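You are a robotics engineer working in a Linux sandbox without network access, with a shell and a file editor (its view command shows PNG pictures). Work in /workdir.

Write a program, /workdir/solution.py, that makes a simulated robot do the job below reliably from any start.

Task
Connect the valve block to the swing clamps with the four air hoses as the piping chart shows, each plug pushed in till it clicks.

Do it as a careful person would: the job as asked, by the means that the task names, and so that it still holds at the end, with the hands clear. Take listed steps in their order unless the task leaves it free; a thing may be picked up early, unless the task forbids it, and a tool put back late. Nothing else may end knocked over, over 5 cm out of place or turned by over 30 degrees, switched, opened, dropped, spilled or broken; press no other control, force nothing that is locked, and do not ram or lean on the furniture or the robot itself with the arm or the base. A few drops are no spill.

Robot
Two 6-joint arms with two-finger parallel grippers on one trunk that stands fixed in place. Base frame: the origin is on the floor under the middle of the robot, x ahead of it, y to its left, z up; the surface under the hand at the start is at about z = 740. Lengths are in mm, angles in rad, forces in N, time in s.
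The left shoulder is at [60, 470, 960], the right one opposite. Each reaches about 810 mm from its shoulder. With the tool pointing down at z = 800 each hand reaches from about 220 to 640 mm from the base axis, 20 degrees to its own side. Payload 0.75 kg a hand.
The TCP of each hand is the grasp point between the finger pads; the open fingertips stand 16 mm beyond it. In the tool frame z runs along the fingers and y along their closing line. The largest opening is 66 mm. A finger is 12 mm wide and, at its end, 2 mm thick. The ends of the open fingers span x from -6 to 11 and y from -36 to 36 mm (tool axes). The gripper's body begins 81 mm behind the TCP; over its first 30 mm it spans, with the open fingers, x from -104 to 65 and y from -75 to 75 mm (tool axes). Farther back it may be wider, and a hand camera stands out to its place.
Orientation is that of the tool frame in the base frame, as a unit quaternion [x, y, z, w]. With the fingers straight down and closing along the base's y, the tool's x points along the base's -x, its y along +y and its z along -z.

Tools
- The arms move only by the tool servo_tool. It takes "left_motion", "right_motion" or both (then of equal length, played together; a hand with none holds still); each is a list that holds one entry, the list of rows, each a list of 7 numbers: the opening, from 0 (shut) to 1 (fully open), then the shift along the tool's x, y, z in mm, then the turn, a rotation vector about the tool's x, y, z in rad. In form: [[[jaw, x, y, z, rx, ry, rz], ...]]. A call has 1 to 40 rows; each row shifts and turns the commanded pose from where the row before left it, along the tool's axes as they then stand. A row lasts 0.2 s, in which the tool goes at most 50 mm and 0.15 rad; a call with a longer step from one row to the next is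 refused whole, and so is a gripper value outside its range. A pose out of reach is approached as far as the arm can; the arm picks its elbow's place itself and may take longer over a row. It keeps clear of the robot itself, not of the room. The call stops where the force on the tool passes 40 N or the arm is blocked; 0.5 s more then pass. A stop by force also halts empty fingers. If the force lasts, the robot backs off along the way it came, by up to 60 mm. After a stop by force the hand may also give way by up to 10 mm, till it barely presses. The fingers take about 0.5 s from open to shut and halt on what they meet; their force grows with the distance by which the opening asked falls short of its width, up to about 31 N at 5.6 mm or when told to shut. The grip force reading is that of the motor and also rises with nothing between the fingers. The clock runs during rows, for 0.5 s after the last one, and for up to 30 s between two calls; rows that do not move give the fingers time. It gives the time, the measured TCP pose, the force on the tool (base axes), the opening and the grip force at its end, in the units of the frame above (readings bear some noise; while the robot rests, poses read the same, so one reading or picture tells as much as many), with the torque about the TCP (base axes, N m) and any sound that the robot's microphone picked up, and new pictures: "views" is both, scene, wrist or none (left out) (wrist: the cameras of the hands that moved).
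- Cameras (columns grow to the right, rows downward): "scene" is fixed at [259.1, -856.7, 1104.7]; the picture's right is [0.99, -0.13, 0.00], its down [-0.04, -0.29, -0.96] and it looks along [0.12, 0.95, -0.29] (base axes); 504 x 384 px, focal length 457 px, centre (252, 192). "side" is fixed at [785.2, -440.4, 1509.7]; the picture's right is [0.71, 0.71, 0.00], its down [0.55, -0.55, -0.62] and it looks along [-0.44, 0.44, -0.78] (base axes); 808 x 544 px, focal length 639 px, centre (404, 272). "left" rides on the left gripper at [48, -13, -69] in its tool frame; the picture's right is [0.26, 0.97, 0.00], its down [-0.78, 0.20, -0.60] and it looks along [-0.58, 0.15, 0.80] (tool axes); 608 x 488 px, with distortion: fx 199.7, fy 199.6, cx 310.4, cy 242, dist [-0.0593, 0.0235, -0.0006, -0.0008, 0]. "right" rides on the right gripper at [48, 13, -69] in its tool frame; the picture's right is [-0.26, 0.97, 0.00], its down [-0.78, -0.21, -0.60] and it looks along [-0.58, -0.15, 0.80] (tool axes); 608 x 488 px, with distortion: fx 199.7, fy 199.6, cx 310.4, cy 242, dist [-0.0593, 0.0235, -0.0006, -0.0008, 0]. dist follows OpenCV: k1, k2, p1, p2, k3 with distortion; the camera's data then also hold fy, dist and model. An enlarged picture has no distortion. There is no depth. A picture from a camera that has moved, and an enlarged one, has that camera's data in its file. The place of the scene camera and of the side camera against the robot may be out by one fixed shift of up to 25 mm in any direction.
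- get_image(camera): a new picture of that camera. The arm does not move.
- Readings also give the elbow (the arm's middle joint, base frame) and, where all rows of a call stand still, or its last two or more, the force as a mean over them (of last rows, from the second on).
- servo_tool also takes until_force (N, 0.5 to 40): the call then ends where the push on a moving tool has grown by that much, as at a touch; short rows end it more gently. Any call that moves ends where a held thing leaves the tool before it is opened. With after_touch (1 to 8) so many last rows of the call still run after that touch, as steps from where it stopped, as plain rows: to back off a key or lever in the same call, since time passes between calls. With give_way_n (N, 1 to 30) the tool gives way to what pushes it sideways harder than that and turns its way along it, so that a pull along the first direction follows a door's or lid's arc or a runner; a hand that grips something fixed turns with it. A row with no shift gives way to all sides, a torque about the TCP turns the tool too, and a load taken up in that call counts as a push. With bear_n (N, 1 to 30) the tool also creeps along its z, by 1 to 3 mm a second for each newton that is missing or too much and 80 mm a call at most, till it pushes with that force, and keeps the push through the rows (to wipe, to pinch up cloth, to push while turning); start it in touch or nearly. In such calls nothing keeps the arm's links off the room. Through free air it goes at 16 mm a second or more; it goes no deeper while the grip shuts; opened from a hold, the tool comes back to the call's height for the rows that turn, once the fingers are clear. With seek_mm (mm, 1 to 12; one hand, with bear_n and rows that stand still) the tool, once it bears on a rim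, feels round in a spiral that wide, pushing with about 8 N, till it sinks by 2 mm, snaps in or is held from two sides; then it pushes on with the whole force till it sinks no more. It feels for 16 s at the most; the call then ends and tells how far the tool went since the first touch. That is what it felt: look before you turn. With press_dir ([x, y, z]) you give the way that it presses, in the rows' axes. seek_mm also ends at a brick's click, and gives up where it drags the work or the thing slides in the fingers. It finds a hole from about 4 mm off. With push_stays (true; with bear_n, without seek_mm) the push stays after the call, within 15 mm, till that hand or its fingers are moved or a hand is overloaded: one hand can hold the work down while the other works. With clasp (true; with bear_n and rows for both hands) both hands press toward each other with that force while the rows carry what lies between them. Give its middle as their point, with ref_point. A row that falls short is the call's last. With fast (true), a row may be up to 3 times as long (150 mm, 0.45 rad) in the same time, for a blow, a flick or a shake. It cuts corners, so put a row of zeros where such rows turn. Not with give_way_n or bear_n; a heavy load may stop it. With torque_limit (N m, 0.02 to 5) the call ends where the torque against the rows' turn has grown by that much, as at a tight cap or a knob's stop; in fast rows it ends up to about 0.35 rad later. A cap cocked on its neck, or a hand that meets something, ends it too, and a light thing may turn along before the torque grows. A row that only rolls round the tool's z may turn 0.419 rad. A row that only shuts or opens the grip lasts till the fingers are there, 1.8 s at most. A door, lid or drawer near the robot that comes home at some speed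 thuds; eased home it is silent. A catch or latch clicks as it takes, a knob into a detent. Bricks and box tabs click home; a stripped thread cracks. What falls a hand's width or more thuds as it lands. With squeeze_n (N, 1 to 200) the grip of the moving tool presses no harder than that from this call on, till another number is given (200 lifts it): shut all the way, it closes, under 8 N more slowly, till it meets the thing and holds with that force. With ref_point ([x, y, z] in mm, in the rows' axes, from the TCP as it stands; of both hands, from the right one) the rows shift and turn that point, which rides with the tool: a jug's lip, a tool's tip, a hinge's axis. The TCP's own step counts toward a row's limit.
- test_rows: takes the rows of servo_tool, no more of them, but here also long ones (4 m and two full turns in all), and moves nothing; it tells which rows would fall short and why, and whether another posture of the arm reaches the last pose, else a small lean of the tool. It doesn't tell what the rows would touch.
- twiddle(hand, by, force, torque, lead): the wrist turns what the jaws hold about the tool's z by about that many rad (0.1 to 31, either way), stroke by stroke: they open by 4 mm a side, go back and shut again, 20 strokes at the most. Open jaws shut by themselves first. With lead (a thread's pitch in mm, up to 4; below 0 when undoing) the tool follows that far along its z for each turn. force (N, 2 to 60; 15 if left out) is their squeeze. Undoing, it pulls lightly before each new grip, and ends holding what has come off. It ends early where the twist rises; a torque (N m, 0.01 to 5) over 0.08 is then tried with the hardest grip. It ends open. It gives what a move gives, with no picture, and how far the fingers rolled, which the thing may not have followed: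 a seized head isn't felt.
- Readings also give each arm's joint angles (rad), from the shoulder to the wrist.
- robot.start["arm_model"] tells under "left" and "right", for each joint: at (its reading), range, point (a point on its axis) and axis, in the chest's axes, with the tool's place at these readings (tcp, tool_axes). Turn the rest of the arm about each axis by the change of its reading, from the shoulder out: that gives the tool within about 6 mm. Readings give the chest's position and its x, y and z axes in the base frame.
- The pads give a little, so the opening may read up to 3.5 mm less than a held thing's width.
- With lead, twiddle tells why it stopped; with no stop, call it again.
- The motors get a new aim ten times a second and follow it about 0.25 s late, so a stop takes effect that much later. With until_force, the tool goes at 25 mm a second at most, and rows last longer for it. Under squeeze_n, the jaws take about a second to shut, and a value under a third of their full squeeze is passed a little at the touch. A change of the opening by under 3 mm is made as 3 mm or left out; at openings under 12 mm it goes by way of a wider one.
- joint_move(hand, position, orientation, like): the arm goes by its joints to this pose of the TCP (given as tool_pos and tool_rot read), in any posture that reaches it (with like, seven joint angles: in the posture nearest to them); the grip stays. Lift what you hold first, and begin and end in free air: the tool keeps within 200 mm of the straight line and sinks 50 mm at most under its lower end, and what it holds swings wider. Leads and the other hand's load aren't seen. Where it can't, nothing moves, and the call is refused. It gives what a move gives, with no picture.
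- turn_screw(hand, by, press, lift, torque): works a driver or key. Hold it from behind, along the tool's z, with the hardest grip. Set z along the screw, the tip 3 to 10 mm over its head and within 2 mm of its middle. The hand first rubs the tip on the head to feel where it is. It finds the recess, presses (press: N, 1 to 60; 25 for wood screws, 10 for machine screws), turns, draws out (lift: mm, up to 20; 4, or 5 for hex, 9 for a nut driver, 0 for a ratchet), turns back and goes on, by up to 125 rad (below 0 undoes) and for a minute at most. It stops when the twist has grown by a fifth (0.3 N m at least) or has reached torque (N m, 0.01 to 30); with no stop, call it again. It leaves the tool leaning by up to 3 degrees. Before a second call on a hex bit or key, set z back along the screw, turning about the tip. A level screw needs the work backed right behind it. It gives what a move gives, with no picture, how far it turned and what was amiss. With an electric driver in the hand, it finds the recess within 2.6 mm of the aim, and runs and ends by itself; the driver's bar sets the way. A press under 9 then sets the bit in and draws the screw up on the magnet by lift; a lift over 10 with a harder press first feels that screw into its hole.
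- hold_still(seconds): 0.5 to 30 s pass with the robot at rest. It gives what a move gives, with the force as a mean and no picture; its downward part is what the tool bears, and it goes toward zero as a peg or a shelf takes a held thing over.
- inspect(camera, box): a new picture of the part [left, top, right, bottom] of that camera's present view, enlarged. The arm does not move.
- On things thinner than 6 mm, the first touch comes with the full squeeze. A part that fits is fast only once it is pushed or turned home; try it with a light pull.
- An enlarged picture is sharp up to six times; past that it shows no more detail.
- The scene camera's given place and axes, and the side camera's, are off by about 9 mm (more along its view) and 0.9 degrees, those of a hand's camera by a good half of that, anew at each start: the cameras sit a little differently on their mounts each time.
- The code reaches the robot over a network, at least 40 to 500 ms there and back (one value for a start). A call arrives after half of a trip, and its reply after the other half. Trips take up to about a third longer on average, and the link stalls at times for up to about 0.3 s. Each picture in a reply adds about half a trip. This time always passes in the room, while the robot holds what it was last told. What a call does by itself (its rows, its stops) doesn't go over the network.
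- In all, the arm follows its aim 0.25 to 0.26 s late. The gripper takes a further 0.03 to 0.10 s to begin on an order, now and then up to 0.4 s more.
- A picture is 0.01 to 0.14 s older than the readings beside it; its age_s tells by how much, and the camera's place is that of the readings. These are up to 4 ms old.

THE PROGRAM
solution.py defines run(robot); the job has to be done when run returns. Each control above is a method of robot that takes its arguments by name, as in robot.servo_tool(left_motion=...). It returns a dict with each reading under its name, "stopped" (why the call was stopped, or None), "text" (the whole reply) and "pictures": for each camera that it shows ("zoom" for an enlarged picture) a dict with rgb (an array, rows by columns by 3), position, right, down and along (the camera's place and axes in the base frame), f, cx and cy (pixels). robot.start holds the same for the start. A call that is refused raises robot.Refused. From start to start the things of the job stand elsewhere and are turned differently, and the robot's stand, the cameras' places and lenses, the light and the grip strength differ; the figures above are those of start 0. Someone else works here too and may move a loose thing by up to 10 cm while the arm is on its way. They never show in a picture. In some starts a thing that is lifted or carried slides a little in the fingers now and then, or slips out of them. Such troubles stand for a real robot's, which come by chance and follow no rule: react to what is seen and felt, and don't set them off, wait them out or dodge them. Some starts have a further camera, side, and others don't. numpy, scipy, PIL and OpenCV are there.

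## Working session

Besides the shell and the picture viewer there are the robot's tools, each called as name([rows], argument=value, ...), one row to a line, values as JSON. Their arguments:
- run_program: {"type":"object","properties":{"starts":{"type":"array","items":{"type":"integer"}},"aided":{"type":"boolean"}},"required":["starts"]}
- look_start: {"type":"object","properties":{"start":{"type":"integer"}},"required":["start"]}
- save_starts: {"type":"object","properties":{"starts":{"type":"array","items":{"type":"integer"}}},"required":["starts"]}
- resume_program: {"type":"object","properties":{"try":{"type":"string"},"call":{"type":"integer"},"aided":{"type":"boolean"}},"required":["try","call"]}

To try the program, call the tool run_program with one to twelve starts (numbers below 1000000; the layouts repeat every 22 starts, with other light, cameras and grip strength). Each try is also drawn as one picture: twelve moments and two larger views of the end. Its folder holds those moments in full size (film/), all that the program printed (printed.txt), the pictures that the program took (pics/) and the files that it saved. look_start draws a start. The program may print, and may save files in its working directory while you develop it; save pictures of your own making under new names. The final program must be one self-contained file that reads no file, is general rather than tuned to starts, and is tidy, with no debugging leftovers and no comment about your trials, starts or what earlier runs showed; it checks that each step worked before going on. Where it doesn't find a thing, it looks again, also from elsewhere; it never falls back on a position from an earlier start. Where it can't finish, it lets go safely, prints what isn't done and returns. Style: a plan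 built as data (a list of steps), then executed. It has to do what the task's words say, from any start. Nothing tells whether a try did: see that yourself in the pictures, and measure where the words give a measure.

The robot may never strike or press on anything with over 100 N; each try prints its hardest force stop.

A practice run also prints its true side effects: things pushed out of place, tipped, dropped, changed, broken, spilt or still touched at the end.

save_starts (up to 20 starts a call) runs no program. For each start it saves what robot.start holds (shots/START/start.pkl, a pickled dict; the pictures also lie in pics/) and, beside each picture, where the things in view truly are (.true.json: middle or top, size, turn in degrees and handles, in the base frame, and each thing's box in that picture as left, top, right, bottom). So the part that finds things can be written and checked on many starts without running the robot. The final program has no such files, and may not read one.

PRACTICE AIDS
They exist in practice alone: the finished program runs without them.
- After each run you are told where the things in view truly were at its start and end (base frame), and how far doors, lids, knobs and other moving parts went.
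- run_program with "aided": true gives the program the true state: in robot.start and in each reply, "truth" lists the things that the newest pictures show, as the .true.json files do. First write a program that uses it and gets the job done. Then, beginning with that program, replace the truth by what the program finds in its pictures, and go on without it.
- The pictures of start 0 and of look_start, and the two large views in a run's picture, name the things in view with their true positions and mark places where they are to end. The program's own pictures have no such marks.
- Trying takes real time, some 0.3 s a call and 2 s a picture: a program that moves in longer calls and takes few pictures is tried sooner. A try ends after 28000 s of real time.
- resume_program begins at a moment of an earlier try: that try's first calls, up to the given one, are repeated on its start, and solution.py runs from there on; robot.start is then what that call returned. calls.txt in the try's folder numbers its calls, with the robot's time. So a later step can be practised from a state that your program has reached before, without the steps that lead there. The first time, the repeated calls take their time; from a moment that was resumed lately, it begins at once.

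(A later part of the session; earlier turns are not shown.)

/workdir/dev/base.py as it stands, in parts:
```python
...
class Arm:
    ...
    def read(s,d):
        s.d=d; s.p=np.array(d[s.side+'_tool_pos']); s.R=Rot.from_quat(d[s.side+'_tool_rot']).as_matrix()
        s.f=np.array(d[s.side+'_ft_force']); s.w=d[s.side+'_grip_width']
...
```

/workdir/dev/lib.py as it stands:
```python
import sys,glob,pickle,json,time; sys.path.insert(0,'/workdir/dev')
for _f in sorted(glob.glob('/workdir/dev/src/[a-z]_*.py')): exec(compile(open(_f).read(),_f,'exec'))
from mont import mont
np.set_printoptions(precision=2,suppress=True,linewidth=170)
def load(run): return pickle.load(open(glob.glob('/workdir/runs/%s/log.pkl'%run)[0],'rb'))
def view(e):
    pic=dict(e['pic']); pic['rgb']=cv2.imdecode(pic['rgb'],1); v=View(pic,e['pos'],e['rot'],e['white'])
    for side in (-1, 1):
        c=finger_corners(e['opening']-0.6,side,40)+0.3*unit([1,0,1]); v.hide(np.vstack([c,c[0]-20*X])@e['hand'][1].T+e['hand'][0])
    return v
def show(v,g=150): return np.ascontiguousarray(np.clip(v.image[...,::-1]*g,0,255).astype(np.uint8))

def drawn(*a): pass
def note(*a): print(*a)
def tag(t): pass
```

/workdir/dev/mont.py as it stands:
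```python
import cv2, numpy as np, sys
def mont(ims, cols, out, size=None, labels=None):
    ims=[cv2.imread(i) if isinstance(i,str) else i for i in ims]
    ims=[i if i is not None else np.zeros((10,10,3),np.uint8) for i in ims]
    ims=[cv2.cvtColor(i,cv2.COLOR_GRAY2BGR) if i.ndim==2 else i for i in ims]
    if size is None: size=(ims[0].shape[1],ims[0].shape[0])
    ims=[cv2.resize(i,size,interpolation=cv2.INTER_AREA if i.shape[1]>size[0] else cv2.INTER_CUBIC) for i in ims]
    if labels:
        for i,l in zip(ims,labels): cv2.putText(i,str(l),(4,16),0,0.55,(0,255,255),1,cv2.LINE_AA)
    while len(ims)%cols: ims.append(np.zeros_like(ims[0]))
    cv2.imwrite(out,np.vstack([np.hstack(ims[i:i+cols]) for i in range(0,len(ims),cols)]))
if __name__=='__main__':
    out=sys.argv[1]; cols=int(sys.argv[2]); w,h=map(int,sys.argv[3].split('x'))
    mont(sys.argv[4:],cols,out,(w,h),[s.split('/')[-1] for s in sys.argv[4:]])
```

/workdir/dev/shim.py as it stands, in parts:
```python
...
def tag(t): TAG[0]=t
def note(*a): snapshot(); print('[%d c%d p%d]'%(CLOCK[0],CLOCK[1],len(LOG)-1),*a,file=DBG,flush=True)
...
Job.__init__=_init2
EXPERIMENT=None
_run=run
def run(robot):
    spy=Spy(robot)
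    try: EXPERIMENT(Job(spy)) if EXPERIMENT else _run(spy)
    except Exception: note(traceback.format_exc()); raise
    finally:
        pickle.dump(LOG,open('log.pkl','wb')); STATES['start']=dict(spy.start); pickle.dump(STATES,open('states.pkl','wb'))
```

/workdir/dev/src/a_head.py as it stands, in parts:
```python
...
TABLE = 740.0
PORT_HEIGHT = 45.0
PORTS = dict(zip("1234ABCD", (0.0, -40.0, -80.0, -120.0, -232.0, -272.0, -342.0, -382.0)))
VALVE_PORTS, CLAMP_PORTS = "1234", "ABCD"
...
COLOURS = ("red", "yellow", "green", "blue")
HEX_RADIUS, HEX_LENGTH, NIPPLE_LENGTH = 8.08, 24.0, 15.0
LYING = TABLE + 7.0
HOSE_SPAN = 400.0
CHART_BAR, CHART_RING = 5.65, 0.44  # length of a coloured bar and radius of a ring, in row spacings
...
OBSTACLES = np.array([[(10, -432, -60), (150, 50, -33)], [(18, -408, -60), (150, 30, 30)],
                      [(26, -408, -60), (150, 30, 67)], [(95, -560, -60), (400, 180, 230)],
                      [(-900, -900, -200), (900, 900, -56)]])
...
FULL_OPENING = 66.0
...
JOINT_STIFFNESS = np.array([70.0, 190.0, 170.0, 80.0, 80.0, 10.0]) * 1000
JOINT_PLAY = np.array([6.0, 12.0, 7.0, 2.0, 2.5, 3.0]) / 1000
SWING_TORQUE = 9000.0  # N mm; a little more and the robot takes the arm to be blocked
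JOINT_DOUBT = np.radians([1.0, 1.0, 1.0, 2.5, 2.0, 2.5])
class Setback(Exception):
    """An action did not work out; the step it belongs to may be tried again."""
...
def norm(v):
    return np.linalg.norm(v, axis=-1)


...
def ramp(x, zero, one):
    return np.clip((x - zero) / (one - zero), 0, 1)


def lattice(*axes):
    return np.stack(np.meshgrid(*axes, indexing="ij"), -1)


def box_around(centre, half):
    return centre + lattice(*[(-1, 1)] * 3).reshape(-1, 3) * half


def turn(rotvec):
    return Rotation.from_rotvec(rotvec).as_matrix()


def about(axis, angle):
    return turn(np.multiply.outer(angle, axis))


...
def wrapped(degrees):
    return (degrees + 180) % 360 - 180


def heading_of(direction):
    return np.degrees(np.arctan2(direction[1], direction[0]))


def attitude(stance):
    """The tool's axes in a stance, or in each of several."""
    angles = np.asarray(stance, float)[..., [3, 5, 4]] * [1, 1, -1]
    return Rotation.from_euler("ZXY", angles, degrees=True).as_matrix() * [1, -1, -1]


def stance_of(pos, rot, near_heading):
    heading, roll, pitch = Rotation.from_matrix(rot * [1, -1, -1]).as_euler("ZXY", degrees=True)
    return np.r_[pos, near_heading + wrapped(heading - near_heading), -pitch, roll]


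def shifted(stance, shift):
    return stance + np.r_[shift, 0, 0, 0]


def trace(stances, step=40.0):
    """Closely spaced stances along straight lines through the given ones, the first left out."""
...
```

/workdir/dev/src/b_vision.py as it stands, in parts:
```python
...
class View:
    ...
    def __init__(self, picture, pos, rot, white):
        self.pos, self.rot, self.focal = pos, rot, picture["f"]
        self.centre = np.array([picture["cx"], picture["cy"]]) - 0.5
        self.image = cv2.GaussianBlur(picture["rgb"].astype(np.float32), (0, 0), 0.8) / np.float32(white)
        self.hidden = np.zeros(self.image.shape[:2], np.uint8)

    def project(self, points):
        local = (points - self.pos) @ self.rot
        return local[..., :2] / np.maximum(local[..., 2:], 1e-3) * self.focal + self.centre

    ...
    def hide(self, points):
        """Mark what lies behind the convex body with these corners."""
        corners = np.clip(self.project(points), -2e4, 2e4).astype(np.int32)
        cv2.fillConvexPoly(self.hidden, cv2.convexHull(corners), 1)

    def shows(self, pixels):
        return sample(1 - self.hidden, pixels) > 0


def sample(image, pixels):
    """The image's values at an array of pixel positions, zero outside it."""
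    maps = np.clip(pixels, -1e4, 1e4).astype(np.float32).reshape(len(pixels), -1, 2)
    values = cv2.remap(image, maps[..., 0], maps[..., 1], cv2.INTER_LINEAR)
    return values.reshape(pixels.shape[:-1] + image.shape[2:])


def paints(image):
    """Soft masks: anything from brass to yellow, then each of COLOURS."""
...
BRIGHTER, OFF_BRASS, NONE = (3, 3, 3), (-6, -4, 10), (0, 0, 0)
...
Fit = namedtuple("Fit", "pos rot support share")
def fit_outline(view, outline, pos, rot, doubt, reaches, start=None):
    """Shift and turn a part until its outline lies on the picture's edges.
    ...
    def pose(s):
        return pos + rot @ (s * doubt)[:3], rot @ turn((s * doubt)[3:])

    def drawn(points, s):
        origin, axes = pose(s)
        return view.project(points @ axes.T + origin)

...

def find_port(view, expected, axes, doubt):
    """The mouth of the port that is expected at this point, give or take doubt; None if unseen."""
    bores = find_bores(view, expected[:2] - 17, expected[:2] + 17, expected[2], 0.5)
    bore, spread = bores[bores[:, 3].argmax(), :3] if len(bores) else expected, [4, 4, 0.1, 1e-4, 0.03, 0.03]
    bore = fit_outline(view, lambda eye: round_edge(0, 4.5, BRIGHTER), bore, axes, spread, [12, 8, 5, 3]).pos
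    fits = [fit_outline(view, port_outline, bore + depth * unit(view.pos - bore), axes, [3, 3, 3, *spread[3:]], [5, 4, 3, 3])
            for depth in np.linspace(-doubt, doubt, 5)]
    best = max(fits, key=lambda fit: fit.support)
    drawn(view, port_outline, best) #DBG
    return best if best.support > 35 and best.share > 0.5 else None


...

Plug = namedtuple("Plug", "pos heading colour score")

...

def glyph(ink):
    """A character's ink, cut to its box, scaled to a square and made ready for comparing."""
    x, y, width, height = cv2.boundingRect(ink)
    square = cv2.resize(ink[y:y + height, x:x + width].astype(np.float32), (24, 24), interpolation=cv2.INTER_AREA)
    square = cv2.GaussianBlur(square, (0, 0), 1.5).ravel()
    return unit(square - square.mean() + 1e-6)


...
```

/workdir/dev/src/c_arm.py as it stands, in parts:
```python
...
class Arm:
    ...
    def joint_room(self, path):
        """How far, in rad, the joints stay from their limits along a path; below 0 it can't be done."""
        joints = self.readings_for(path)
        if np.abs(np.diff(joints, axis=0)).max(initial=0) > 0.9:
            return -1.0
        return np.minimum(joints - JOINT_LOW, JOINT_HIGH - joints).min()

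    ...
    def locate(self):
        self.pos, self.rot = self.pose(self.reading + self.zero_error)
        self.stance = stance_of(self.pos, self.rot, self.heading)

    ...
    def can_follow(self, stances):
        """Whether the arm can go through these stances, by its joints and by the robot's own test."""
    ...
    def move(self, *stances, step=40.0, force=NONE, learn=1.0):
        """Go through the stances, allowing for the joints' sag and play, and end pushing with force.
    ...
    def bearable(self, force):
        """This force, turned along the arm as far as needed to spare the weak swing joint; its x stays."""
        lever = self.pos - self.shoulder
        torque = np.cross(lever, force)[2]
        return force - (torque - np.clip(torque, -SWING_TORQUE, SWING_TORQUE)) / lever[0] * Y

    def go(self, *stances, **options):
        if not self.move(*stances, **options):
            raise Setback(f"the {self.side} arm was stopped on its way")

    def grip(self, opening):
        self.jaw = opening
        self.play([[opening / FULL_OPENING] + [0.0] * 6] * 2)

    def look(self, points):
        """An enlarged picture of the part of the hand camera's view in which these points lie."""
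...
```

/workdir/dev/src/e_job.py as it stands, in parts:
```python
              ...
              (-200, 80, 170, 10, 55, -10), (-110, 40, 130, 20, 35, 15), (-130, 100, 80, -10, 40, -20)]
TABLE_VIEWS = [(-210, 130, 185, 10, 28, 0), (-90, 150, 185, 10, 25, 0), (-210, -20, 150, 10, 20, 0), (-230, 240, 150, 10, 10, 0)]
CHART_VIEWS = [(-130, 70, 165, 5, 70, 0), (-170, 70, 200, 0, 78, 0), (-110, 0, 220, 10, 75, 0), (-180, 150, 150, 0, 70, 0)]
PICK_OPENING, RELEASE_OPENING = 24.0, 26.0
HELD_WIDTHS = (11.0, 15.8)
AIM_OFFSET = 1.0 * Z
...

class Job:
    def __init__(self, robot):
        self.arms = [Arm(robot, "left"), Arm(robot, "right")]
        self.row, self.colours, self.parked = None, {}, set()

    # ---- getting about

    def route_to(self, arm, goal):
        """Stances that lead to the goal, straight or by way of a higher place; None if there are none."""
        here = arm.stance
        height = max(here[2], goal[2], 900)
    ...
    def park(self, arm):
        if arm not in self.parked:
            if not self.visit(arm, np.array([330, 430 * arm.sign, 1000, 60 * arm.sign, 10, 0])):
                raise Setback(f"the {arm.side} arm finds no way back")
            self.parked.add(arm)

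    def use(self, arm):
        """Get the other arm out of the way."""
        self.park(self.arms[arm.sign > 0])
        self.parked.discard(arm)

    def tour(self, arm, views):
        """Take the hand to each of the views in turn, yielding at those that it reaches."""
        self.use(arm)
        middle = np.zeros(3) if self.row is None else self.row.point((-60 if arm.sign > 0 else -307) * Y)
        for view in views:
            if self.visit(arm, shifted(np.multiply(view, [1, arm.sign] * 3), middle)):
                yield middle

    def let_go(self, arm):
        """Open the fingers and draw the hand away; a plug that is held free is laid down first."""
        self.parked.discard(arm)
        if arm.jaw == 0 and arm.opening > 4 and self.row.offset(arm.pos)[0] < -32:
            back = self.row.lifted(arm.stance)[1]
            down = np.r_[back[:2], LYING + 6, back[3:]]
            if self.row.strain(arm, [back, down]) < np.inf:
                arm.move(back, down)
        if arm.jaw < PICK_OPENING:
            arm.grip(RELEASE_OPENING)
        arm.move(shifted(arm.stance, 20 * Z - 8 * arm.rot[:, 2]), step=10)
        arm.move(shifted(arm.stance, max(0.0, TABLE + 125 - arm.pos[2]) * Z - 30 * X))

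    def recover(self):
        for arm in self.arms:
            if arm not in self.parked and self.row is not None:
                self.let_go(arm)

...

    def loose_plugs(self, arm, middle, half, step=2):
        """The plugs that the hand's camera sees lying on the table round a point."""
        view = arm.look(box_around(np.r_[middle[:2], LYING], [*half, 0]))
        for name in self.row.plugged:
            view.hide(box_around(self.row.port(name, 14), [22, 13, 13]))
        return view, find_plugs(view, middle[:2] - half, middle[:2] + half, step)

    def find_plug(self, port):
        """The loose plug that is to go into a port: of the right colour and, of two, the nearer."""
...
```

```bash
cd /workdir; python3 - <<'E'
p='dev/src/b_vision.py'; s=open(p).read()
old=s[s.index('Plug = namedtuple'):s.index('def glyph(')]
new='''Find = namedtuple("Find", "pos heading colour score")  # of a plug, pos is its hexagon's middle


class Chartlet:
    """The paints of a view, laid out on a level plane at a pixel to the mm."""

    def __init__(self, view, middle, half):
        self.points = middle + lattice(np.arange(-half[0], half[0]), np.arange(-half[1], half[1]), [0])[:, :, 0]
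        pixels = view.project(self.points)
        masks = paints(sample(view.image, pixels))
        self.masks = cv2.blur(np.dstack([masks, masks.max(2)]), (2, 2), anchor=(0, 0))
        self.shown = view.shows(pixels)

    def scan(self, seeds, parts, rate, headings, least, apart):
        """Lay a pattern of parts on each seed at each heading and keep the finds that rate best.

        rate takes each part's mean masks and gives a score for each of COLOURS.
        """
        seeds = np.argwhere(seeds & self.shown)
        if not len(seeds):
            return []
        scores = []
        for axes in about(Z, np.radians(headings))[:, :2, :2]:
            places = (seeds[:, None] - 0.5 + part.reshape(-1, 2) @ axes.T for part in parts)
            scores.append(rate(*(sample(self.masks, place[..., ::-1]).mean(1) for place in places)))
        scores, finds = np.stack(scores, 1), []
        for i in np.argsort(-scores.max((1, 2))):
            pos, (heading, colour) = self.points[tuple(seeds[i])], divmod(scores[i].argmax(), len(COLOURS))
            if scores[i].max() > least and all(norm(pos - find.pos) > apart for find in finds):
                finds.append(Find(pos, wrapped(headings[heading]), COLOURS[colour], scores[i].max()))
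        return finds

    def plugs(self, step=2):
        """Brass bodies with a bare nipple ahead and a coloured boot behind, the clearest first."""
        def rate(body, flanks, nipple, boot):
            shape = body[:, 0] ** 2 * (1 - 0.8 * flanks[:, 0]) * (1 - nipple[:, 0]) * (1 - 0.6 * nipple[:, 5])
            return shape[:, None] * boot[:, 1:5]

        seeds = np.zeros_like(self.shown)
        seeds[::step, ::step] = cv2.blur(self.masks[..., 0], (11, 11))[::step, ::step] > 0.55
        parts = [lattice([-10, -6, -2, 2, 6, 10], [-5.5, -2, 2, 5.5]), lattice([-8, -4, 0, 4, 8], [-10.5, 10.5]),
                 lattice([14.5, 17, 20, 23, 26], [-5, -2, 2, 5]), lattice([-14.5, -17, -19.5], [-2.5, 0, 2.5])]
        return self.scan(seeds, parts, rate, np.arange(0, 360, 4), 0.25, 15)

    def hose(self, colour):
        """Places where a hose runs straight with room for a finger on each side, the freest first."""
        def rate(core, flanks):
            return core[:, 1:5] * ramp(flanks[:, 5:], 0.35, 0) * [colour == other for other in COLOURS]

        parts = [lattice(np.arange(-9, 10, 3), [-1.5, 1.5]), lattice(np.arange(-9, 10, 3), [-12, -9, -6, 6, 9, 12])]
        return self.scan(self.masks[..., 1 + COLOURS.index(colour)] > 0.8, parts, rate, np.arange(0, 180, 6), 0.4, 8)

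    def clutter(self, pos):
        """The share of the table round a point that hoses and plugs cover."""
        near = (norm(self.points[..., :2] - pos[:2]) < 32) & self.shown
        return (self.masks[near, 5].sum() + 20) / (near.sum() + 200)


'''
s=s.replace(old,new).replace("Chartlet","TopView")
open(p,'w').write(s)

p='dev/src/a_head.py'; s=open(p).read()
s=s.replace("[6.0, 12.0, 7.0, 2.0, 2.5, 3.0]","[5.5, 11.5, 6.5, 1.5, 1.5, 2.5]")
s=s.replace("HOSE_SPAN = 400.0","HOSE_SPAN = 400.0  # how far from its port the other end of a hose may be taken")
open(p,'w').write(s)
E
cat > dev/src/d_plan.py <<'E'
# ---------------------------------------------------------------- where the hands can go

HAND_POINTS = np.vstack([lattice(*spans).reshape(-1, 3) for spans in (
    ((-5, 5), (-13, 13), (0,)), ((-7, 8), (-18, 18), (-12, -24)), ((-10, 13), (-25, 25), (-40, -60, -80)),
    ((-24, 23), (-77, -40, 40, 77), (-97, -151)), ((25, 50, 75), (-36, 0, 36), (-78, -120)),
    ((-106, -60), (-27, 27), (-124, -170)), ((-45, 45), (-45, 45), (-240,)))])
HOLD = np.array([-3.0, 0.0, -4.5])  # the fingertip point, from the middle of a held plug's hexagon
HOVERS, STAND_OFFS = (70.0, 28.0, 10.0), (45.0, 22.0, 8.0)

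Grasp = namedtuple("Grasp", "heading pitch roll")
Transfer = namedtuple("Transfer", "cost arm pos grasp route")


def holding(pos, grasp, above=0.0):
    """The stance that holds the plug or hose at this point, or hovers above it."""
    axes = about(Z, np.radians(grasp.heading)) @ about(X, np.radians(grasp.roll))
    return np.r_[pos + axes @ (HOLD + above * Z), grasp]


def cheapest(options):
    """Of tuples that begin with a cost, the possible ones in order."""
    return sorted((option for option in options if option[0] < np.inf), key=lambda option: option[0])


class PortRow:
    """The row of ports and what stands round it."""

    def __init__(self, origin, yaw=0.0):
        self.origin, self.heading, self.axes = origin, np.degrees(yaw), about(Z, yaw)
        self.plugged = set()

    def point(self, offset):
        return self.origin + np.asarray(offset, float) @ self.axes.T

    def offset(self, points):
        return (points - self.origin) @ self.axes

    def port(self, name, gap=0.0):
        return self.point([-gap, PORTS[name], 0])

    def clearance(self, path):
        """The least room between the hand and the fixed things along a path."""
        points = self.offset(path[:, None, :3] + np.einsum("nij,kj->nki", attitude(path), HAND_POINTS))
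        sleeves = [[(-40 * (name in self.plugged), y - 9, -9), (22, y + 9, 9)] for name, y in PORTS.items()]
        boxes = np.vstack([OBSTACLES, sleeves])[:, :, None, None]
        return np.maximum(boxes[:, 0] - points, points - boxes[:, 1]).max(-1).min()

    def strain(self, arm, stances):
        """A cost for how near a path comes to the joints' limits and to things; inf if it can't be done."""
        path = np.vstack([stances[0], trace(stances, 25.0)])
        room = arm.joint_room(path)
        clearance = self.clearance(path) if room > 0 else 0.0
        return np.inf if clearance <= 2 else 8 * ramp(room, 0.25, 0) ** 2 + 3 * ramp(clearance, 8, 2)

    def lifted(self, stance):
        """How a hand takes a plug off the table: a little up, out from under the ports, and then higher."""
        depth = self.offset(stance[:3])[0]
        return [shifted(stance, self.axes @ [min(0.0, limit - depth), 0, rise])
                for limit, rise in ((np.inf, 12), (-60, 25), (-100, 75))]

    def grasps(self, arm, find, pitch, rolls=(0, 10, -10, 20, -20)):
        """The ways in which an arm can take something off the table at this pitch, the best first."""
        options = []
        for roll in rolls:
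            grasp = Grasp(wrapped(find.heading - 130 * arm.sign) + 130 * arm.sign, pitch, roll)
            stance = holding(find.pos, grasp)
            cost = self.strain(arm, [holding(find.pos, grasp, HOVERS[0]), stance, *self.lifted(stance)])
            options.append((cost + 1.5 * (roll / 10) ** 2, grasp))
        return cheapest(options)

    def approaches(self, arm, port, pitch):
        """The ways in which an arm can push a plug into a port at this pitch, the best first."""
        options, lever = [], abs(self.port(port)[1] - arm.shoulder[1])
        for roll in range(-40, 41, 10):
            before, home = (holding(self.port(port, gap + HEX_LENGTH / 2), Grasp(self.heading, pitch, roll))
                            for gap in (STAND_OFFS[0] + NIPPLE_LENGTH, -2))
            cost = self.strain(arm, [before, home]) + (roll / 25) ** 2 + 4 * ramp(lever, 420, 620)
            options.append((cost, [shifted(before, 30 * Z - 20 * X), before, home]))
        return cheapest(options)

    def transfers(self, arms, plug, port):
        """The ways in which one arm can take a plug from the table to a port, the best first."""
        options = []
        for arm, pitch in itertools.product(arms, (20, 25, 30, 35, 40)):
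            for (pick_cost, grasp), (push_cost, approach) in itertools.product(
                    self.grasps(arm, plug, pitch)[:2], self.approaches(arm, port, pitch)[:2]):
                route = [*self.lifted(holding(plug.pos, grasp)), *approach]
                cost = pick_cost + push_cost + ((pitch - 31) / 7) ** 2 + self.strain(arm, route[2:4]) / 4
                if abs(grasp.heading - self.heading) < 200:
                    options.append(Transfer(cost, arm, plug.pos, grasp, route))
        return cheapest(options)

    def places(self, arms, plug, port, top, anchor):
        """Better places for a plug to lie, as (cost, shift, turn). anchor is its hose's other port, if plugged."""
        pushes = [(arm, options[0][0]) for arm in arms if (options := self.approaches(arm, port, 30))]
        ideal = self.point([-130, 100 if port in VALVE_PORTS else -440, 0])
        options = []
        for x, y in itertools.product((-190, -150, -110, -70), self.offset(plug.pos)[1] + np.arange(-160, 161, 40)):
            shift = (self.point([x, y, 0]) - plug.pos) * [1, 1, 0]
            if norm(shift) < 35 or not -580 < y < 200 or anchor and norm(plug.pos + shift - self.port(anchor)) > HOSE_SPAN:
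                continue
            effort = norm(shift) / 70 + 25 * top.clutter(plug.pos + shift)
            for swing in (0, -35, 35, -70, 70):
                moved = plug._replace(pos=plug.pos + 0.85 * shift, heading=plug.heading + 0.75 * swing)
                costs = [push + cost for arm, push in pushes for cost, grasp in self.grasps(arm, moved, 30, [0])
                         if abs(grasp.heading - self.heading) < 200]
                options.append((min([*costs, 20 + norm(moved.pos - ideal) / 15]) + effort + (swing / 50) ** 2, shift, swing))
        return cheapest(options)

    def drags(self, arms, holds, plug, places):
        """The ways in which one arm can take a hose at one of the holds and drag its plug to one of the places."""
        starts, options = [], []
        for hold, arm, flip, pitch in itertools.product(holds, arms, (0, 180), (0, 20, 40)):
            for cost, grasp in self.grasps(arm, hold._replace(heading=hold.heading + flip), pitch, (0, 15, -15))[:1]:
                starts.append((cost + norm(hold.pos - plug.pos) / 12 + 8 * (1 - hold.score) + pitch / 20, arm, hold.pos, grasp))
        for arm in arms:
            for cost, _, pos, grasp in [start for start in cheapest(starts) if start[1] is arm][:8]:
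                for place_cost, shift, swing in places:
                    end = holding(plug.pos + shift + about(Z, np.radians(swing)) @ (pos - plug.pos),
                                  grasp._replace(heading=grasp.heading + swing), 5)
                    route = [*self.lifted(holding(pos, grasp))[:2], shifted(end, 20 * Z), end]
                    strain = self.strain(arm, [*route, shifted(end, 60 * Z)])
                    if strain < np.inf:
                        options.append(Transfer(cost + place_cost + strain / 2, arm, pos, grasp, route))
                        break
        return cheapest(options)

    def hindrance(self, port, plugs):
        """How much a hose in this port would be in the way of the loose plugs that are still to come."""
        offsets = {name: self.offset(plug.pos) for name, plug in plugs.items()}
        covered = sum(ramp(abs(y - PORTS[port]), 75, 25) * ramp(x, -230, -100)
                      for name, (x, y, _) in offsets.items() if name != port)
        return covered - ramp(offsets[port][0], -70, -10)


def adjust(arms, sightings, origin):
    """Find the joints' zero errors and the port row that best explain where the bores were seen."""
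    def misses(state):
        errors, axis = dict(zip(arms, state[:12].reshape(2, 6))), about(Z, state[15]) @ Y
        parts = [state[:12] / np.tile(JOINT_DOUBT, 2), [state[14] - TABLE - PORT_HEIGHT, state[15] / 0.005]]
        for arm, reading, names, rays in sightings:
            pos, rot = arm.pose(reading + errors[arm])
            ports = state[12:15] + np.outer([PORTS[name] for name in names], axis)
            parts += [np.cross((ports - pos) @ rot - arm.mount[0], rays).ravel() / 0.7, (pos - arm.pose(reading)[0]) / 12]
        return np.concatenate(parts)

    state = least_squares(misses, np.r_[np.zeros(12), origin, 0], loss="soft_l1", x_scale=[0.01] * 12 + [1, 1, 1, 0.01]).x
    for arm, error in zip(arms, state[:12].reshape(2, 6)):
        arm.zero_error = error
        arm.locate()
    return PortRow(state[12:15], state[15])
E
cat > dev/src/e_insert.py <<'E'
# ---------------------------------------------------------------- plugging in

HELD_WIDTHS = (11.0, 15.8)
AIM_OFFSET = 1.0 * Z
SEARCH_PATTERN = [(0, 0), (0, 0), (0, 1.8), (0, -1.8), (1.8, 0), (-1.8, 0), (0, 3.2), (0, -3.2)]
PUSHES = [(15, 0, 0), (22, 0, -1), (23, 0, 3), (25, 0, -3), (27, 0, 0)]


class Insertion:
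    """Steers a held plug into a port by the hand's camera, and pushes it home."""

    def __init__(self, arm, row, port, nominal):
        self.arm, self.port, self.nominal = arm, port, nominal
        self.bore, self.axes = row.port(port), row.axes
        rot = attitude(np.r_[0, 0, 0, 0, nominal[4], 0]).T
        self.held = Fit(rot @ (HEX_LENGTH / 2 * X - HOLD), rot, 0, 0)

    def nipple(self):
        """The nipple's tip in the hand's axes."""
        return self.held.pos + NIPPLE_LENGTH * self.held.rot[:, 0]

    def tip(self):
        """The nipple's tip from the port's mouth; x is its depth."""
        return (self.arm.pos + self.arm.rot @ self.nipple() - self.bore) @ self.axes

    def steer(self, tip, force=NONE, **options):
        """Bring the tip to this place, with the plug in line with the port. Tells whether the arm ran freely."""
        rot = attitude(self.nominal)
        rot = turn(np.cross(rot @ self.held.rot[:, 0], self.axes[:, 0])) @ rot
        stance = stance_of(self.bore + self.axes @ tip - rot @ self.nipple(), rot, self.nominal[3])
        free = self.arm.move(stance, force=self.arm.bearable(self.axes @ force), **options)
        note(' steer', np.array(tip), force, self.tip(), self.arm.heard, free, self.arm.robot.last[self.arm.side + '_ft_force']) #DBG
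        if self.arm.opening < HELD_WIDTHS[0]:
            raise Setback("the plug has slipped out of the fingers")
        return free

    def measure(self):
        """Find the plug in the fingers and the port in one picture."""
        arm = self.arm
        pos, rot = arm.pos + arm.rot @ self.held.pos, arm.rot @ self.held.rot
        tag('insert') #DBG
        view = arm.look(np.vstack([box_around(pos - 10 * rot[:, 0], 17), box_around(self.bore, 14)]))
        plug = find_plug(view, pos, rot)
        if plug.share < 0.4:
            raise Setback("the plug sits askew in the fingers")
        self.held = plug._replace(pos=(plug.pos - arm.pos) @ arm.rot, rot=arm.rot.T @ plug.rot)
        held = self.held; note('held', held.pos, 'pitch %.1f yaw %.1f' % (np.degrees(np.arctan2(held.rot[2, 0], held.rot[0, 0])), np.degrees(held.rot[1, 0])), 'share %.2f' % held.share, 'w', arm.opening) #DBG
        port = find_port(view, self.bore - AIM_OFFSET, self.axes)
        note('bore', port and port.pos, port and port.pos + AIM_OFFSET - self.bore, port and 'share %.2f' % port.share) #DBG
        if port:
            self.bore = port.pos + AIM_OFFSET
        note('tip', self.tip()) #DBG

    def enter(self):
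        """Home in on the bore and feel the nipple into it."""
        self.measure()
        for gap in STAND_OFFS[1:]:
            self.steer(-gap * X, step=gap / 2)
            self.measure()
        for miss in SEARCH_PATTERN:
            self.steer(-6 * X, step=3, learn=0.5)
            self.measure()
            for depth in (-3.5, -1):
                self.steer([depth, *miss], step=2, learn=0.3)
            for depth, force in ((2.5, 3), (5, 7)):
                self.steer([depth, *miss], force * X, step=2, learn=0)
            note('in 5', self.tip()) #DBG
            if self.tip()[0] > 3:
                return
            self.steer([-4, *self.tip()[1:]], step=4, learn=0)
        raise Setback(f"the plug does not find its way into port {self.port}")

    def push_home(self):
        """Push ever harder until the plug clicks, and try it with a light pull."""
        clicked = False
        for force in PUSHES:
            free = self.steer(self.tip() + X, force, step=8, learn=0)
            note('push', force) #DBG
            clicked = "snap" in self.arm.heard or "click" in self.arm.heard
            if clicked or not free:
                break
        self.steer(self.tip(), 2 * X, step=8, learn=0)
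        depth = self.tip()[0]
        self.steer(self.tip() - 2 * X, (-5 if clicked else -10) * X, step=5, learn=0)
        fast = depth > 12 and depth - self.tip()[0] < 3
        self.steer(self.tip(), step=5, learn=0)
        tag('seated'); self.arm.look(box_around(self.bore - 10 * X, 20)) #DBG
        if not fast:
            self.steer(-20 * X, step=4, learn=0)
            raise Setback(f"the plug does not click home in port {self.port}")
E
python3 - <<'E'
p='/workdir/dev/src/b_vision.py'; s=open(p).read()
s=s.replace('''def find_port(view, expected, axes, doubt):
    """The mouth of the port that is expected at this point, give or take doubt; None if unseen."""''','''def find_plug(view, pos, rot):
    """The pose of a held plug that is expected about here; it may have rolled or slid."""
    fits = []
    for slid in (0, -6, 6):
        for roll in (0, 20, 40):
            axes = rot @ about(X, np.radians(roll))
            fits.append(fit_outline(view, plug_outline, pos + slid * rot[:, 0], axes, [5, 3, 3, 0.3, 0.15, 0.1],
                                    [30, 20, 12, 8, 6, 4, 3, 3]))
        best = max(fits, key=lambda fit: fit.support)
        if best.share > 0.75:
            break
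    drawn(view, plug_outline, best) #DBG
    return best


def find_port(view, expected, axes):
    """The mouth of the port that is expected about here; None if it isn't seen."""''').replace("for depth in np.linspace(-doubt, doubt, 5)]","for depth in (-6, -3, 0, 3, 6)]")
open(p,'w').write(s)

p='/workdir/dev/src/e_job.py'; s=open(p).read()
head=s[:s.index('    def loose_plugs(')]
head=head.replace('''TABLE_VIEWS = [(-210, 130, 185, 10, 28, 0), (-90, 150, 185, 10, 25, 0), (-210, -20, 150, 10, 20, 0), (-230, 240, 150, 10, 10, 0)]''',
'''TABLE_VIEWS = [(-130, 100, 250, 0, 10, 0), (-90, 180, 185, 10, 20, 0), (-210, 20, 170, 10, 20, 0), (-220, 220, 150, 10, 5, 0)]''')
head=head[:head.index('HELD_WIDTHS')]+'''ORDER = VALVE_PORTS[::-1] + CLAMP_PORTS
'''+head[head.index('\n\nclass Job'):]
head=head.replace("self.row, self.colours, self.parked = None, {}, set()","self.row, self.colours, self.parked = None, {}, set()\n        self.setbacks, self.awkward = dict.fromkeys(PORTS, 0), set()")
head=head.replace("back = self.row.lifted(arm.stance)[1]\n","back = shifted(arm.stance, min(0.0, -110 - self.row.offset(arm.pos)[0]) * X)\n")
tail='''    def see_table(self, arm, middle, half):
        """A picture of the table round a point, and the same laid out flat."""
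        view = arm.look(box_around(middle, [*half, 0]))
        for name in self.row.plugged:
            view.hide(box_around(self.row.port(name, 14), [22, 11, 11]))
        return view, TopView(view, middle, half)

    def anchor(self, port):
        """The port that the other end of this port's hose is in already, if any."""
        return next((name for name in self.row.plugged if self.colours[name] == self.colours[port]), None)

    def survey(self, ports):
        """Look for the loose plugs that belong in these ports. Gives them, and the pictures taken."""
        side = 1 if ports[0] in VALVE_PORTS else -1
        plugs, tops = {}, []
        for arm in self.arms[::side]:
            if arm.jaw < FULL_OPENING:
                arm.grip(FULL_OPENING)
            for _ in self.tour(arm, TABLE_VIEWS):
                tag('over') #DBG
                tops.append(self.see_table(arm, np.array([self.row.origin[0] - 110, arm.pos[1], LYING]), (190, 230))[1])
                for plug, port in itertools.product(tops[-1].plugs(), ports):
                    far_end = not self.anchor(port) and side * (self.row.offset(plug.pos)[1] + 200) < 0
                    plug = plug._replace(score=plug.score * (0.5 if far_end else 1))
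                    if plug.colour == self.colours[port] and plug.score > (plugs[port].score if port in plugs else 0.2):
                        plugs[port] = plug
                note('over', [(k, p.pos[:2], round(p.heading), round(p.score, 2)) for k, p in plugs.items()]) #DBG
                if all(port in plugs and plugs[port].score > 0.6 for port in ports):
                    return plugs, tops
            if any(plug.score > 0.6 for plug in plugs.values()):
                break
        return plugs, tops

    # ---- handling plugs and hoses

    def begin(self, transfers):
        """Take an arm to the start of the first of these transfers that it can do; None if there is none."""
        for transfer in transfers[:12]:
            arm = transfer.arm
            self.use(arm)
            way = self.route_to(arm, holding(transfer.pos, transfer.grasp, HOVERS[0]))
            if way and arm.can_follow([*way, holding(transfer.pos, transfer.grasp), *transfer.route]):
                note('transfer' if len(transfer.route) > 4 else 'stage', arm.side, '%.1f' % transfer.cost, transfer.grasp, transfer.pos, transfer.route[-1]) #DBG
                if arm.jaw != PICK_OPENING:
                    arm.grip(PICK_OPENING)
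                arm.go(*way)
                return transfer
        return None

    def close_on(self, arm, pos, grasp, widths, what):
        """Lower the fingers to the table round a plug or hose, and shut them on it."""
        goal = holding(pos, grasp)
        arm.move(holding(pos, grasp, 4), step=4)
        arm.move(goal, step=4, force=-3 * Z, learn=0)
        note('down', arm.stance - goal); tag('down'); arm.look(box_around(pos, 25)) #DBG
        if arm.pos[2] - goal[2] > 2.5 + 0.2 * abs(grasp.roll) and what == "plug":
            arm.grip(PICK_OPENING + 12)
            arm.move(goal, step=4, force=-5 * Z, learn=0)
            note('spread', arm.stance - goal) #DBG
        arm.grip(0.0)
        note('width', arm.opening, arm.stance - goal) #DBG
        if not widths[0] < arm.opening < widths[1]:
            arm.grip(PICK_OPENING)
            raise Setback(f"the fingers did not close on the {what} alone")

    def pick_plug(self, arm, plug, grasp):
        """Home in on a plug and take it."""
        for above in HOVERS:
            arm.go(holding(plug.pos, grasp, above), step=max(above / 2, 8))
            tag('pick%d' % above) #DBG
            view, top = self.see_table(arm, plug.pos, [30 + above / 4] * 2)
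            near = [other for other in top.plugs(1) if other.colour == plug.colour and norm(other.pos - plug.pos) < 10 + above / 4
                    and abs(wrapped(other.heading - plug.heading)) < 25]
            plug = near[0] if near and above == HOVERS[0] else plug
            axes = about(Z, np.radians(plug.heading))
            fit = fit_outline(view, plug_outline, plug.pos + axes[:, 0] * HEX_LENGTH / 2, axes, [4, 4, 5, 0.15, 0.1, 0.15],
                              [16, 12, 8, 6, 4, 3, 3])
            note('pick', above, plug.pos, round(plug.heading), 'near', [round(p.score, 2) for p in near], 'fit', fit.pos - fit.rot[:, 0] * 12, round(heading_of(fit.rot[:, 0])), 'share %.2f' % fit.share, 'err', arm.stance - holding(plug.pos, grasp, above)); drawn(view, plug_outline, fit) #DBG
            if fit.share > (0.3 if near else 0.5):
                plug = plug._replace(pos=fit.pos - fit.rot[:, 0] * HEX_LENGTH / 2, heading=heading_of(fit.rot[:, 0]))
            elif not near:
                raise Setback(f"the {plug.colour} plug is no longer where it was")
            grasp = grasp._replace(heading=grasp.heading + wrapped(plug.heading - grasp.heading))
        self.close_on(arm, plug.pos, grasp, HELD_WIDTHS, "plug")

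    def pick_hose(self, arm, colour, pos, grasp):
        """Home in on a hose and take it."""
        for above in HOVERS[:2]:
            arm.go(holding(pos, grasp, above), step=above / 2)
            tag('hose%d' % above) #DBG
            near = [hold for hold in self.see_table(arm, pos, (35, 35))[1].hose(colour)
                    if abs(wrapped(2 * (hold.heading - grasp.heading))) < 60 and norm(hold.pos - pos) < 18]
            note('hose', above, pos, [(h.pos[:2], round(h.score, 2)) for h in near]) #DBG
            if not near:
                raise Setback(f"the {colour} hose is no longer where it was")
            hold = max(near, key=lambda hold: hold.score - norm(hold.pos - pos) / 40)
            pos, grasp = hold.pos, grasp._replace(heading=grasp.heading + wrapped(2 * (hold.heading - grasp.heading)) / 2)
        self.close_on(arm, pos - 3 * Z, grasp, HOSE_WIDTHS, "hose")

    def drag_out(self, port, plug, tops):
        """Drag a plug that can't be taken, or can't be seen, to a better place by its hose."""
        colour, side = self.colours[port], 1 if port in VALVE_PORTS else -1
        holds = [hold._replace(pos=hold.pos - 4 * Z) for top in tops for hold in top.hose(colour)]
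        if holds and plug is None:
            plug = max(holds, key=lambda hold: side * hold.pos[1])._replace(heading=90.0 * side)
        holds = sorted((hold for hold in holds if 26 < norm(hold.pos - plug.pos) < 150),
                       key=lambda hold: norm(hold.pos - plug.pos))[:12]
        note('holds', [(h.pos[:2], round(h.score, 2)) for h in holds]) #DBG
        transfer = holds and self.begin(self.row.drags(self.arms, holds, plug, self.row.places(
            self.arms, plug, port, tops[0], self.anchor(port))))
        if not transfer:
            raise Setback(f"the {colour} hose can't be reached")
        arm = transfer.arm
        self.pick_hose(arm, colour, transfer.pos, transfer.grasp)
        arm.go(*transfer.route, step=15)
        tag('dragged'); arm.look(box_around(arm.pos, 80)); note('dragged', arm.opening) #DBG
        arm.grip(PICK_OPENING)
        self.let_go(arm)

    def connect(self, port, plug, tops):
        """Take a plug to its port, and tell whether it is in now; else it has been dragged to a better place."""
        direct = plug and port not in self.awkward and self.row.transfers(self.arms, plug, port)
        transfer = direct and self.begin([option for option in direct if option.cost < 9 + 5 * self.setbacks[port]])
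        if not transfer:
            self.awkward.discard(port)
            self.drag_out(port, plug, tops)
            return False
        arm = transfer.arm
        try:
            self.pick_plug(arm, plug, transfer.grasp)
            arm.go(*self.row.lifted(arm.stance), step=15)
        except Setback:
            if self.setbacks[port] % 2:
                self.awkward.add(port)
            raise
        arm.go(*transfer.route[3:-1], step=30)
        insertion = Insertion(arm, self.row, port, transfer.route[-1])
        insertion.enter()
        insertion.push_home()
        self.row.plugged.add(port)
        self.let_go(arm)
        note('DONE', port) #DBG
        return True

    def connect_one(self, ports):
        """Connect the one of these ports that it is best to do next."""
        waiting = [port for port in ORDER if port in ports and port not in self.row.plugged]
        if not waiting:
            return
        plugs, tops = self.survey(waiting)
        clear = {port: plug for port, plug in plugs.items() if plug.score > 0.45}
        port = min(waiting, key=lambda name: (self.row.hindrance(name, clear) if name in clear else 2)
                   + 0.1 * waiting.index(name) + self.setbacks[name] // 3 * 3)
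        note('=====', port, self.colours[port]) #DBG
        try:
            for _ in range(3):
                if self.connect(port, plugs.get(port), tops):
                    return
                plugs, tops = self.survey([port])
            raise Setback(f"the {self.colours[port]} plug stays out of reach")
        except Setback:
            self.setbacks[port] += 1
            raise

    def stand_clear(self):
        for arm in self.arms:
            self.park(arm)


Step = namedtuple("Step", "aim action tries vital")


def carry_out(step, job):
    """Try a step until it works, letting go after each setback. Tells whether it worked."""
    for _ in range(step.tries):
        try:
            step.action()
            return True
        except Setback as setback:
            print(f"{step.aim}: {setback}")
            note('SETBACK', step.aim, setback) #DBG
            job.recover()
    return False


def run(robot):
    job = Job(robot)
    connections = ([Step("connect a valve port", partial(job.connect_one, VALVE_PORTS), 3, False)] * 4
                   + [Step("connect a clamp port", partial(job.connect_one, CLAMP_PORTS), 3, False)] * 4)
    plan = [Step("measure the cameras", job.measure_cameras, 2, True),
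            Step("find the ports", job.find_ports, 2, True),
            Step("read the chart", job.study_chart, 2, True),
            *connections]
    for step in plan:
        if not carry_out(step, job) and step.vital:
            break
    carry_out(Step("stand clear", job.stand_clear, 2, False), job)
    missing = [port for port in PORTS if job.row is None or port not in job.row.plugged]
    print("Not connected: port " + ", ".join(missing) if missing else "All four hoses are connected.")
'''
head=head.replace("ORDER =","HOSE_WIDTHS = (1.5, 8.0)\nORDER =")
import os; os.remove(p); open('/workdir/dev/src/f_job.py','w').write(head+tail)
p='/workdir/dev/shim.py'; s=open(p).read()
s=s.replace("finally:\n","finally:\n        note('cpu',time.process_time(),'wall',time.time()-T0)\n").replace("EXPERIMENT=None","EXPERIMENT=None; T0=time.time()")
open(p,'w').write(s)
E
cat > dev/t13.py <<'E'
exec(open('/workdir/dev/lib.py').read())
class R: pass
def restore(run,call):
    S=pickle.load(open('runs/%s/states.pkl'%run,'rb')); r=R(); r.start=S.pop('start'); j=Job(r); s=S[max(c for c in S if c<=call)]
    for a,d in zip(j.arms,s['arms']): vars(a).update(d)
    j.row=PortRow(np.zeros(3)); vars(j.row).update(s['row']); vars(j).update(s['rest']); return j
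if __name__=='__main__':
  ims=[]
  for run,pic,port in (('025_start1',73,'C'),('025_start2',14,'4'),('025_start3',17,'4'),('025_start4',76,'C'),('025_start5',87,'D'),('025_start1',38,'2')):
    e=load(run)[pic]; j=restore(run,e['call']); v=view(e); t=time.time()
    top=TopView(v,np.array([j.row.origin[0]-110,e['hand'][0][1],LYING]),(190,230)); c=j.colours[port]
    plug=[p for p in top.plugs() if p.colour==c][0]; t1=time.time()
    holds=sorted((h._replace(pos=h.pos-4*Z) for h in top.hose(c) if 26<norm(h.pos-plug.pos)<150),key=lambda h:norm(h.pos-plug.pos))[:12]; t2=time.time()
    places=j.row.places(j.arms,plug,port,top,j.anchor(port)); t3=time.time()
    D=j.row.drags(j.arms,holds,plug,places); t4=time.time()
    print(run,plug,len(holds),np.diff([t,t1,t2,t3,t4])); print('  places',[(round(a,1),b[:2],c) for a,b,c in places[:3]]); print('  drags',[(round(d.cost,1),d.arm.side,d.pos,tuple(d.grasp),d.route[-1]) for d in D[:2]])
    im=np.clip(sample(v.image,v.project(top.points))[...,::-1]*170,0,255).astype(np.uint8).copy(); px=lambda p:tuple((p-top.points[0,0])[1::-1].astype(int).tolist())
    for h in holds: cv2.circle(im,px(h.pos),2,(255,0,255),-1)
    if D: cv2.arrowedLine(im,px(D[0].pos),px(D[0].route[-1][:3]),(0,0,0),1)
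    ims.append(im[::-1,::-1].copy())
  mont(ims,3,'v/a.png')
E
python3 dev/t13.py 2>&1 | sed 's/array//g; s/np.float64//g; s/np.int64//g; s/np.float32//g'
```

```text
025_start1 Find(pos=([ 439.83, -269.74,  747.  ]), heading=(-92), colour='green', score=(0.7180814)) 11 [0.16 0.05 0.27 0.21]
  places [((1.8), ([-109.08,  -39.73]), 0), ((2.1), ([-109.18,  -79.73]), 0), ((2.1), ([-68.79,  80.17]), 35)]
  drags []
025_start2 Find(pos=([314.05,  10.03, 747.  ]), heading=(104), colour='green', score=(0.8713959)) 1 [0.19 0.01 0.35 0.05]
  places [((7.1), ([ -9.97, 120.  ]), 0), ((7.3), ([ -9.97, 120.  ]), -35), ((7.4), ([-9.98, 80.  ]), -35)]
  drags [((13.8), 'left', ([323.05, -19.97, 743.  ]), ((108), 0, 0), ([314.01,  97.18, 743.5 , 108.  ,   0.  ,   0.  ])), ((15.0), 'right', ([323.05, -19.97, 743.  ]), ((-252), 20, 0), ([ 314.01,   97.18,  743.5 , -252.  ,   20.  ,    0.  ]))]
025_start3 Find(pos=([475.21,  29.85, 747.  ]), heading=(108), colour='green', score=(0.91979825)) 12 [0.12 0.04 0.35 0.17]
  places [((6.4), ([-168.86,  -78.19]), 70), ((7.6), ([-169.29, -118.19]), 70), ((7.8), ([-169.72, -158.18]), 70)]
  drags []
025_start4 Find(pos=([ 495.55, -354.58,  747.  ]), heading=(-96), colour='green', score=(0.9755177)) 12 [0.12 0.08 0.22 0.24]
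  places [((1.9), ([-73.89,   0.32]), 35), ((1.9), ([-113.89,    0.49]), 0), ((2.0), ([-73.71,  40.32]), 35)]
  drags []
025_start5 Find(pos=([ 533.96, -264.11,  747.  ]), heading=(-20), colour='yellow', score=(0.95209956)) 6 [0.11 0.04 0.26 0.11]
  places [((1.3), ([-61.23, -39.17]), 0), ((1.7), ([-100.69,    1.36]), 0), ((1.7), ([-61.77, -79.17]), 0)]
  drags [((11.6), 'right', ([ 470.96, -237.11,  743.  ]), ((-216), 0, 0), ([ 412.16, -278.05,  743.5 , -216.  ,    0.  ,    0.  ])), ((11.6), 'right', ([ 470.96, -237.11,  743.  ]), ((-36), 0, 0), ([ 407.3 , -274.52,  743.5 ,  -36.  ,    0.  ,    0.  ]))]
025_start1 Find(pos=([401.83,  50.57, 747.  ]), heading=(76), colour='blue', score=(0.634106)) 12 [0.17 0.08 0.4  0.23]
  places [((1.4), ([-30.11,  40.07]), -35), ((1.8), ([-30.01,  80.07]), 0), ((1.9), ([-30.01,  80.07]), -35)]
  drags [((10.0), 'right', ([387.83,  -0.43, 743.  ]), ((-276), 20, 0), ([ 357.51,   76.66,  743.5 , -276.  ,   20.  ,    0.  ])), ((11.7), 'right', ([385.83, -33.43, 743.  ]), ((-90), 0, 0), ([ 312.16,   33.47,  743.5 , -125.  ,    0.  ,    0.  ]))]
```

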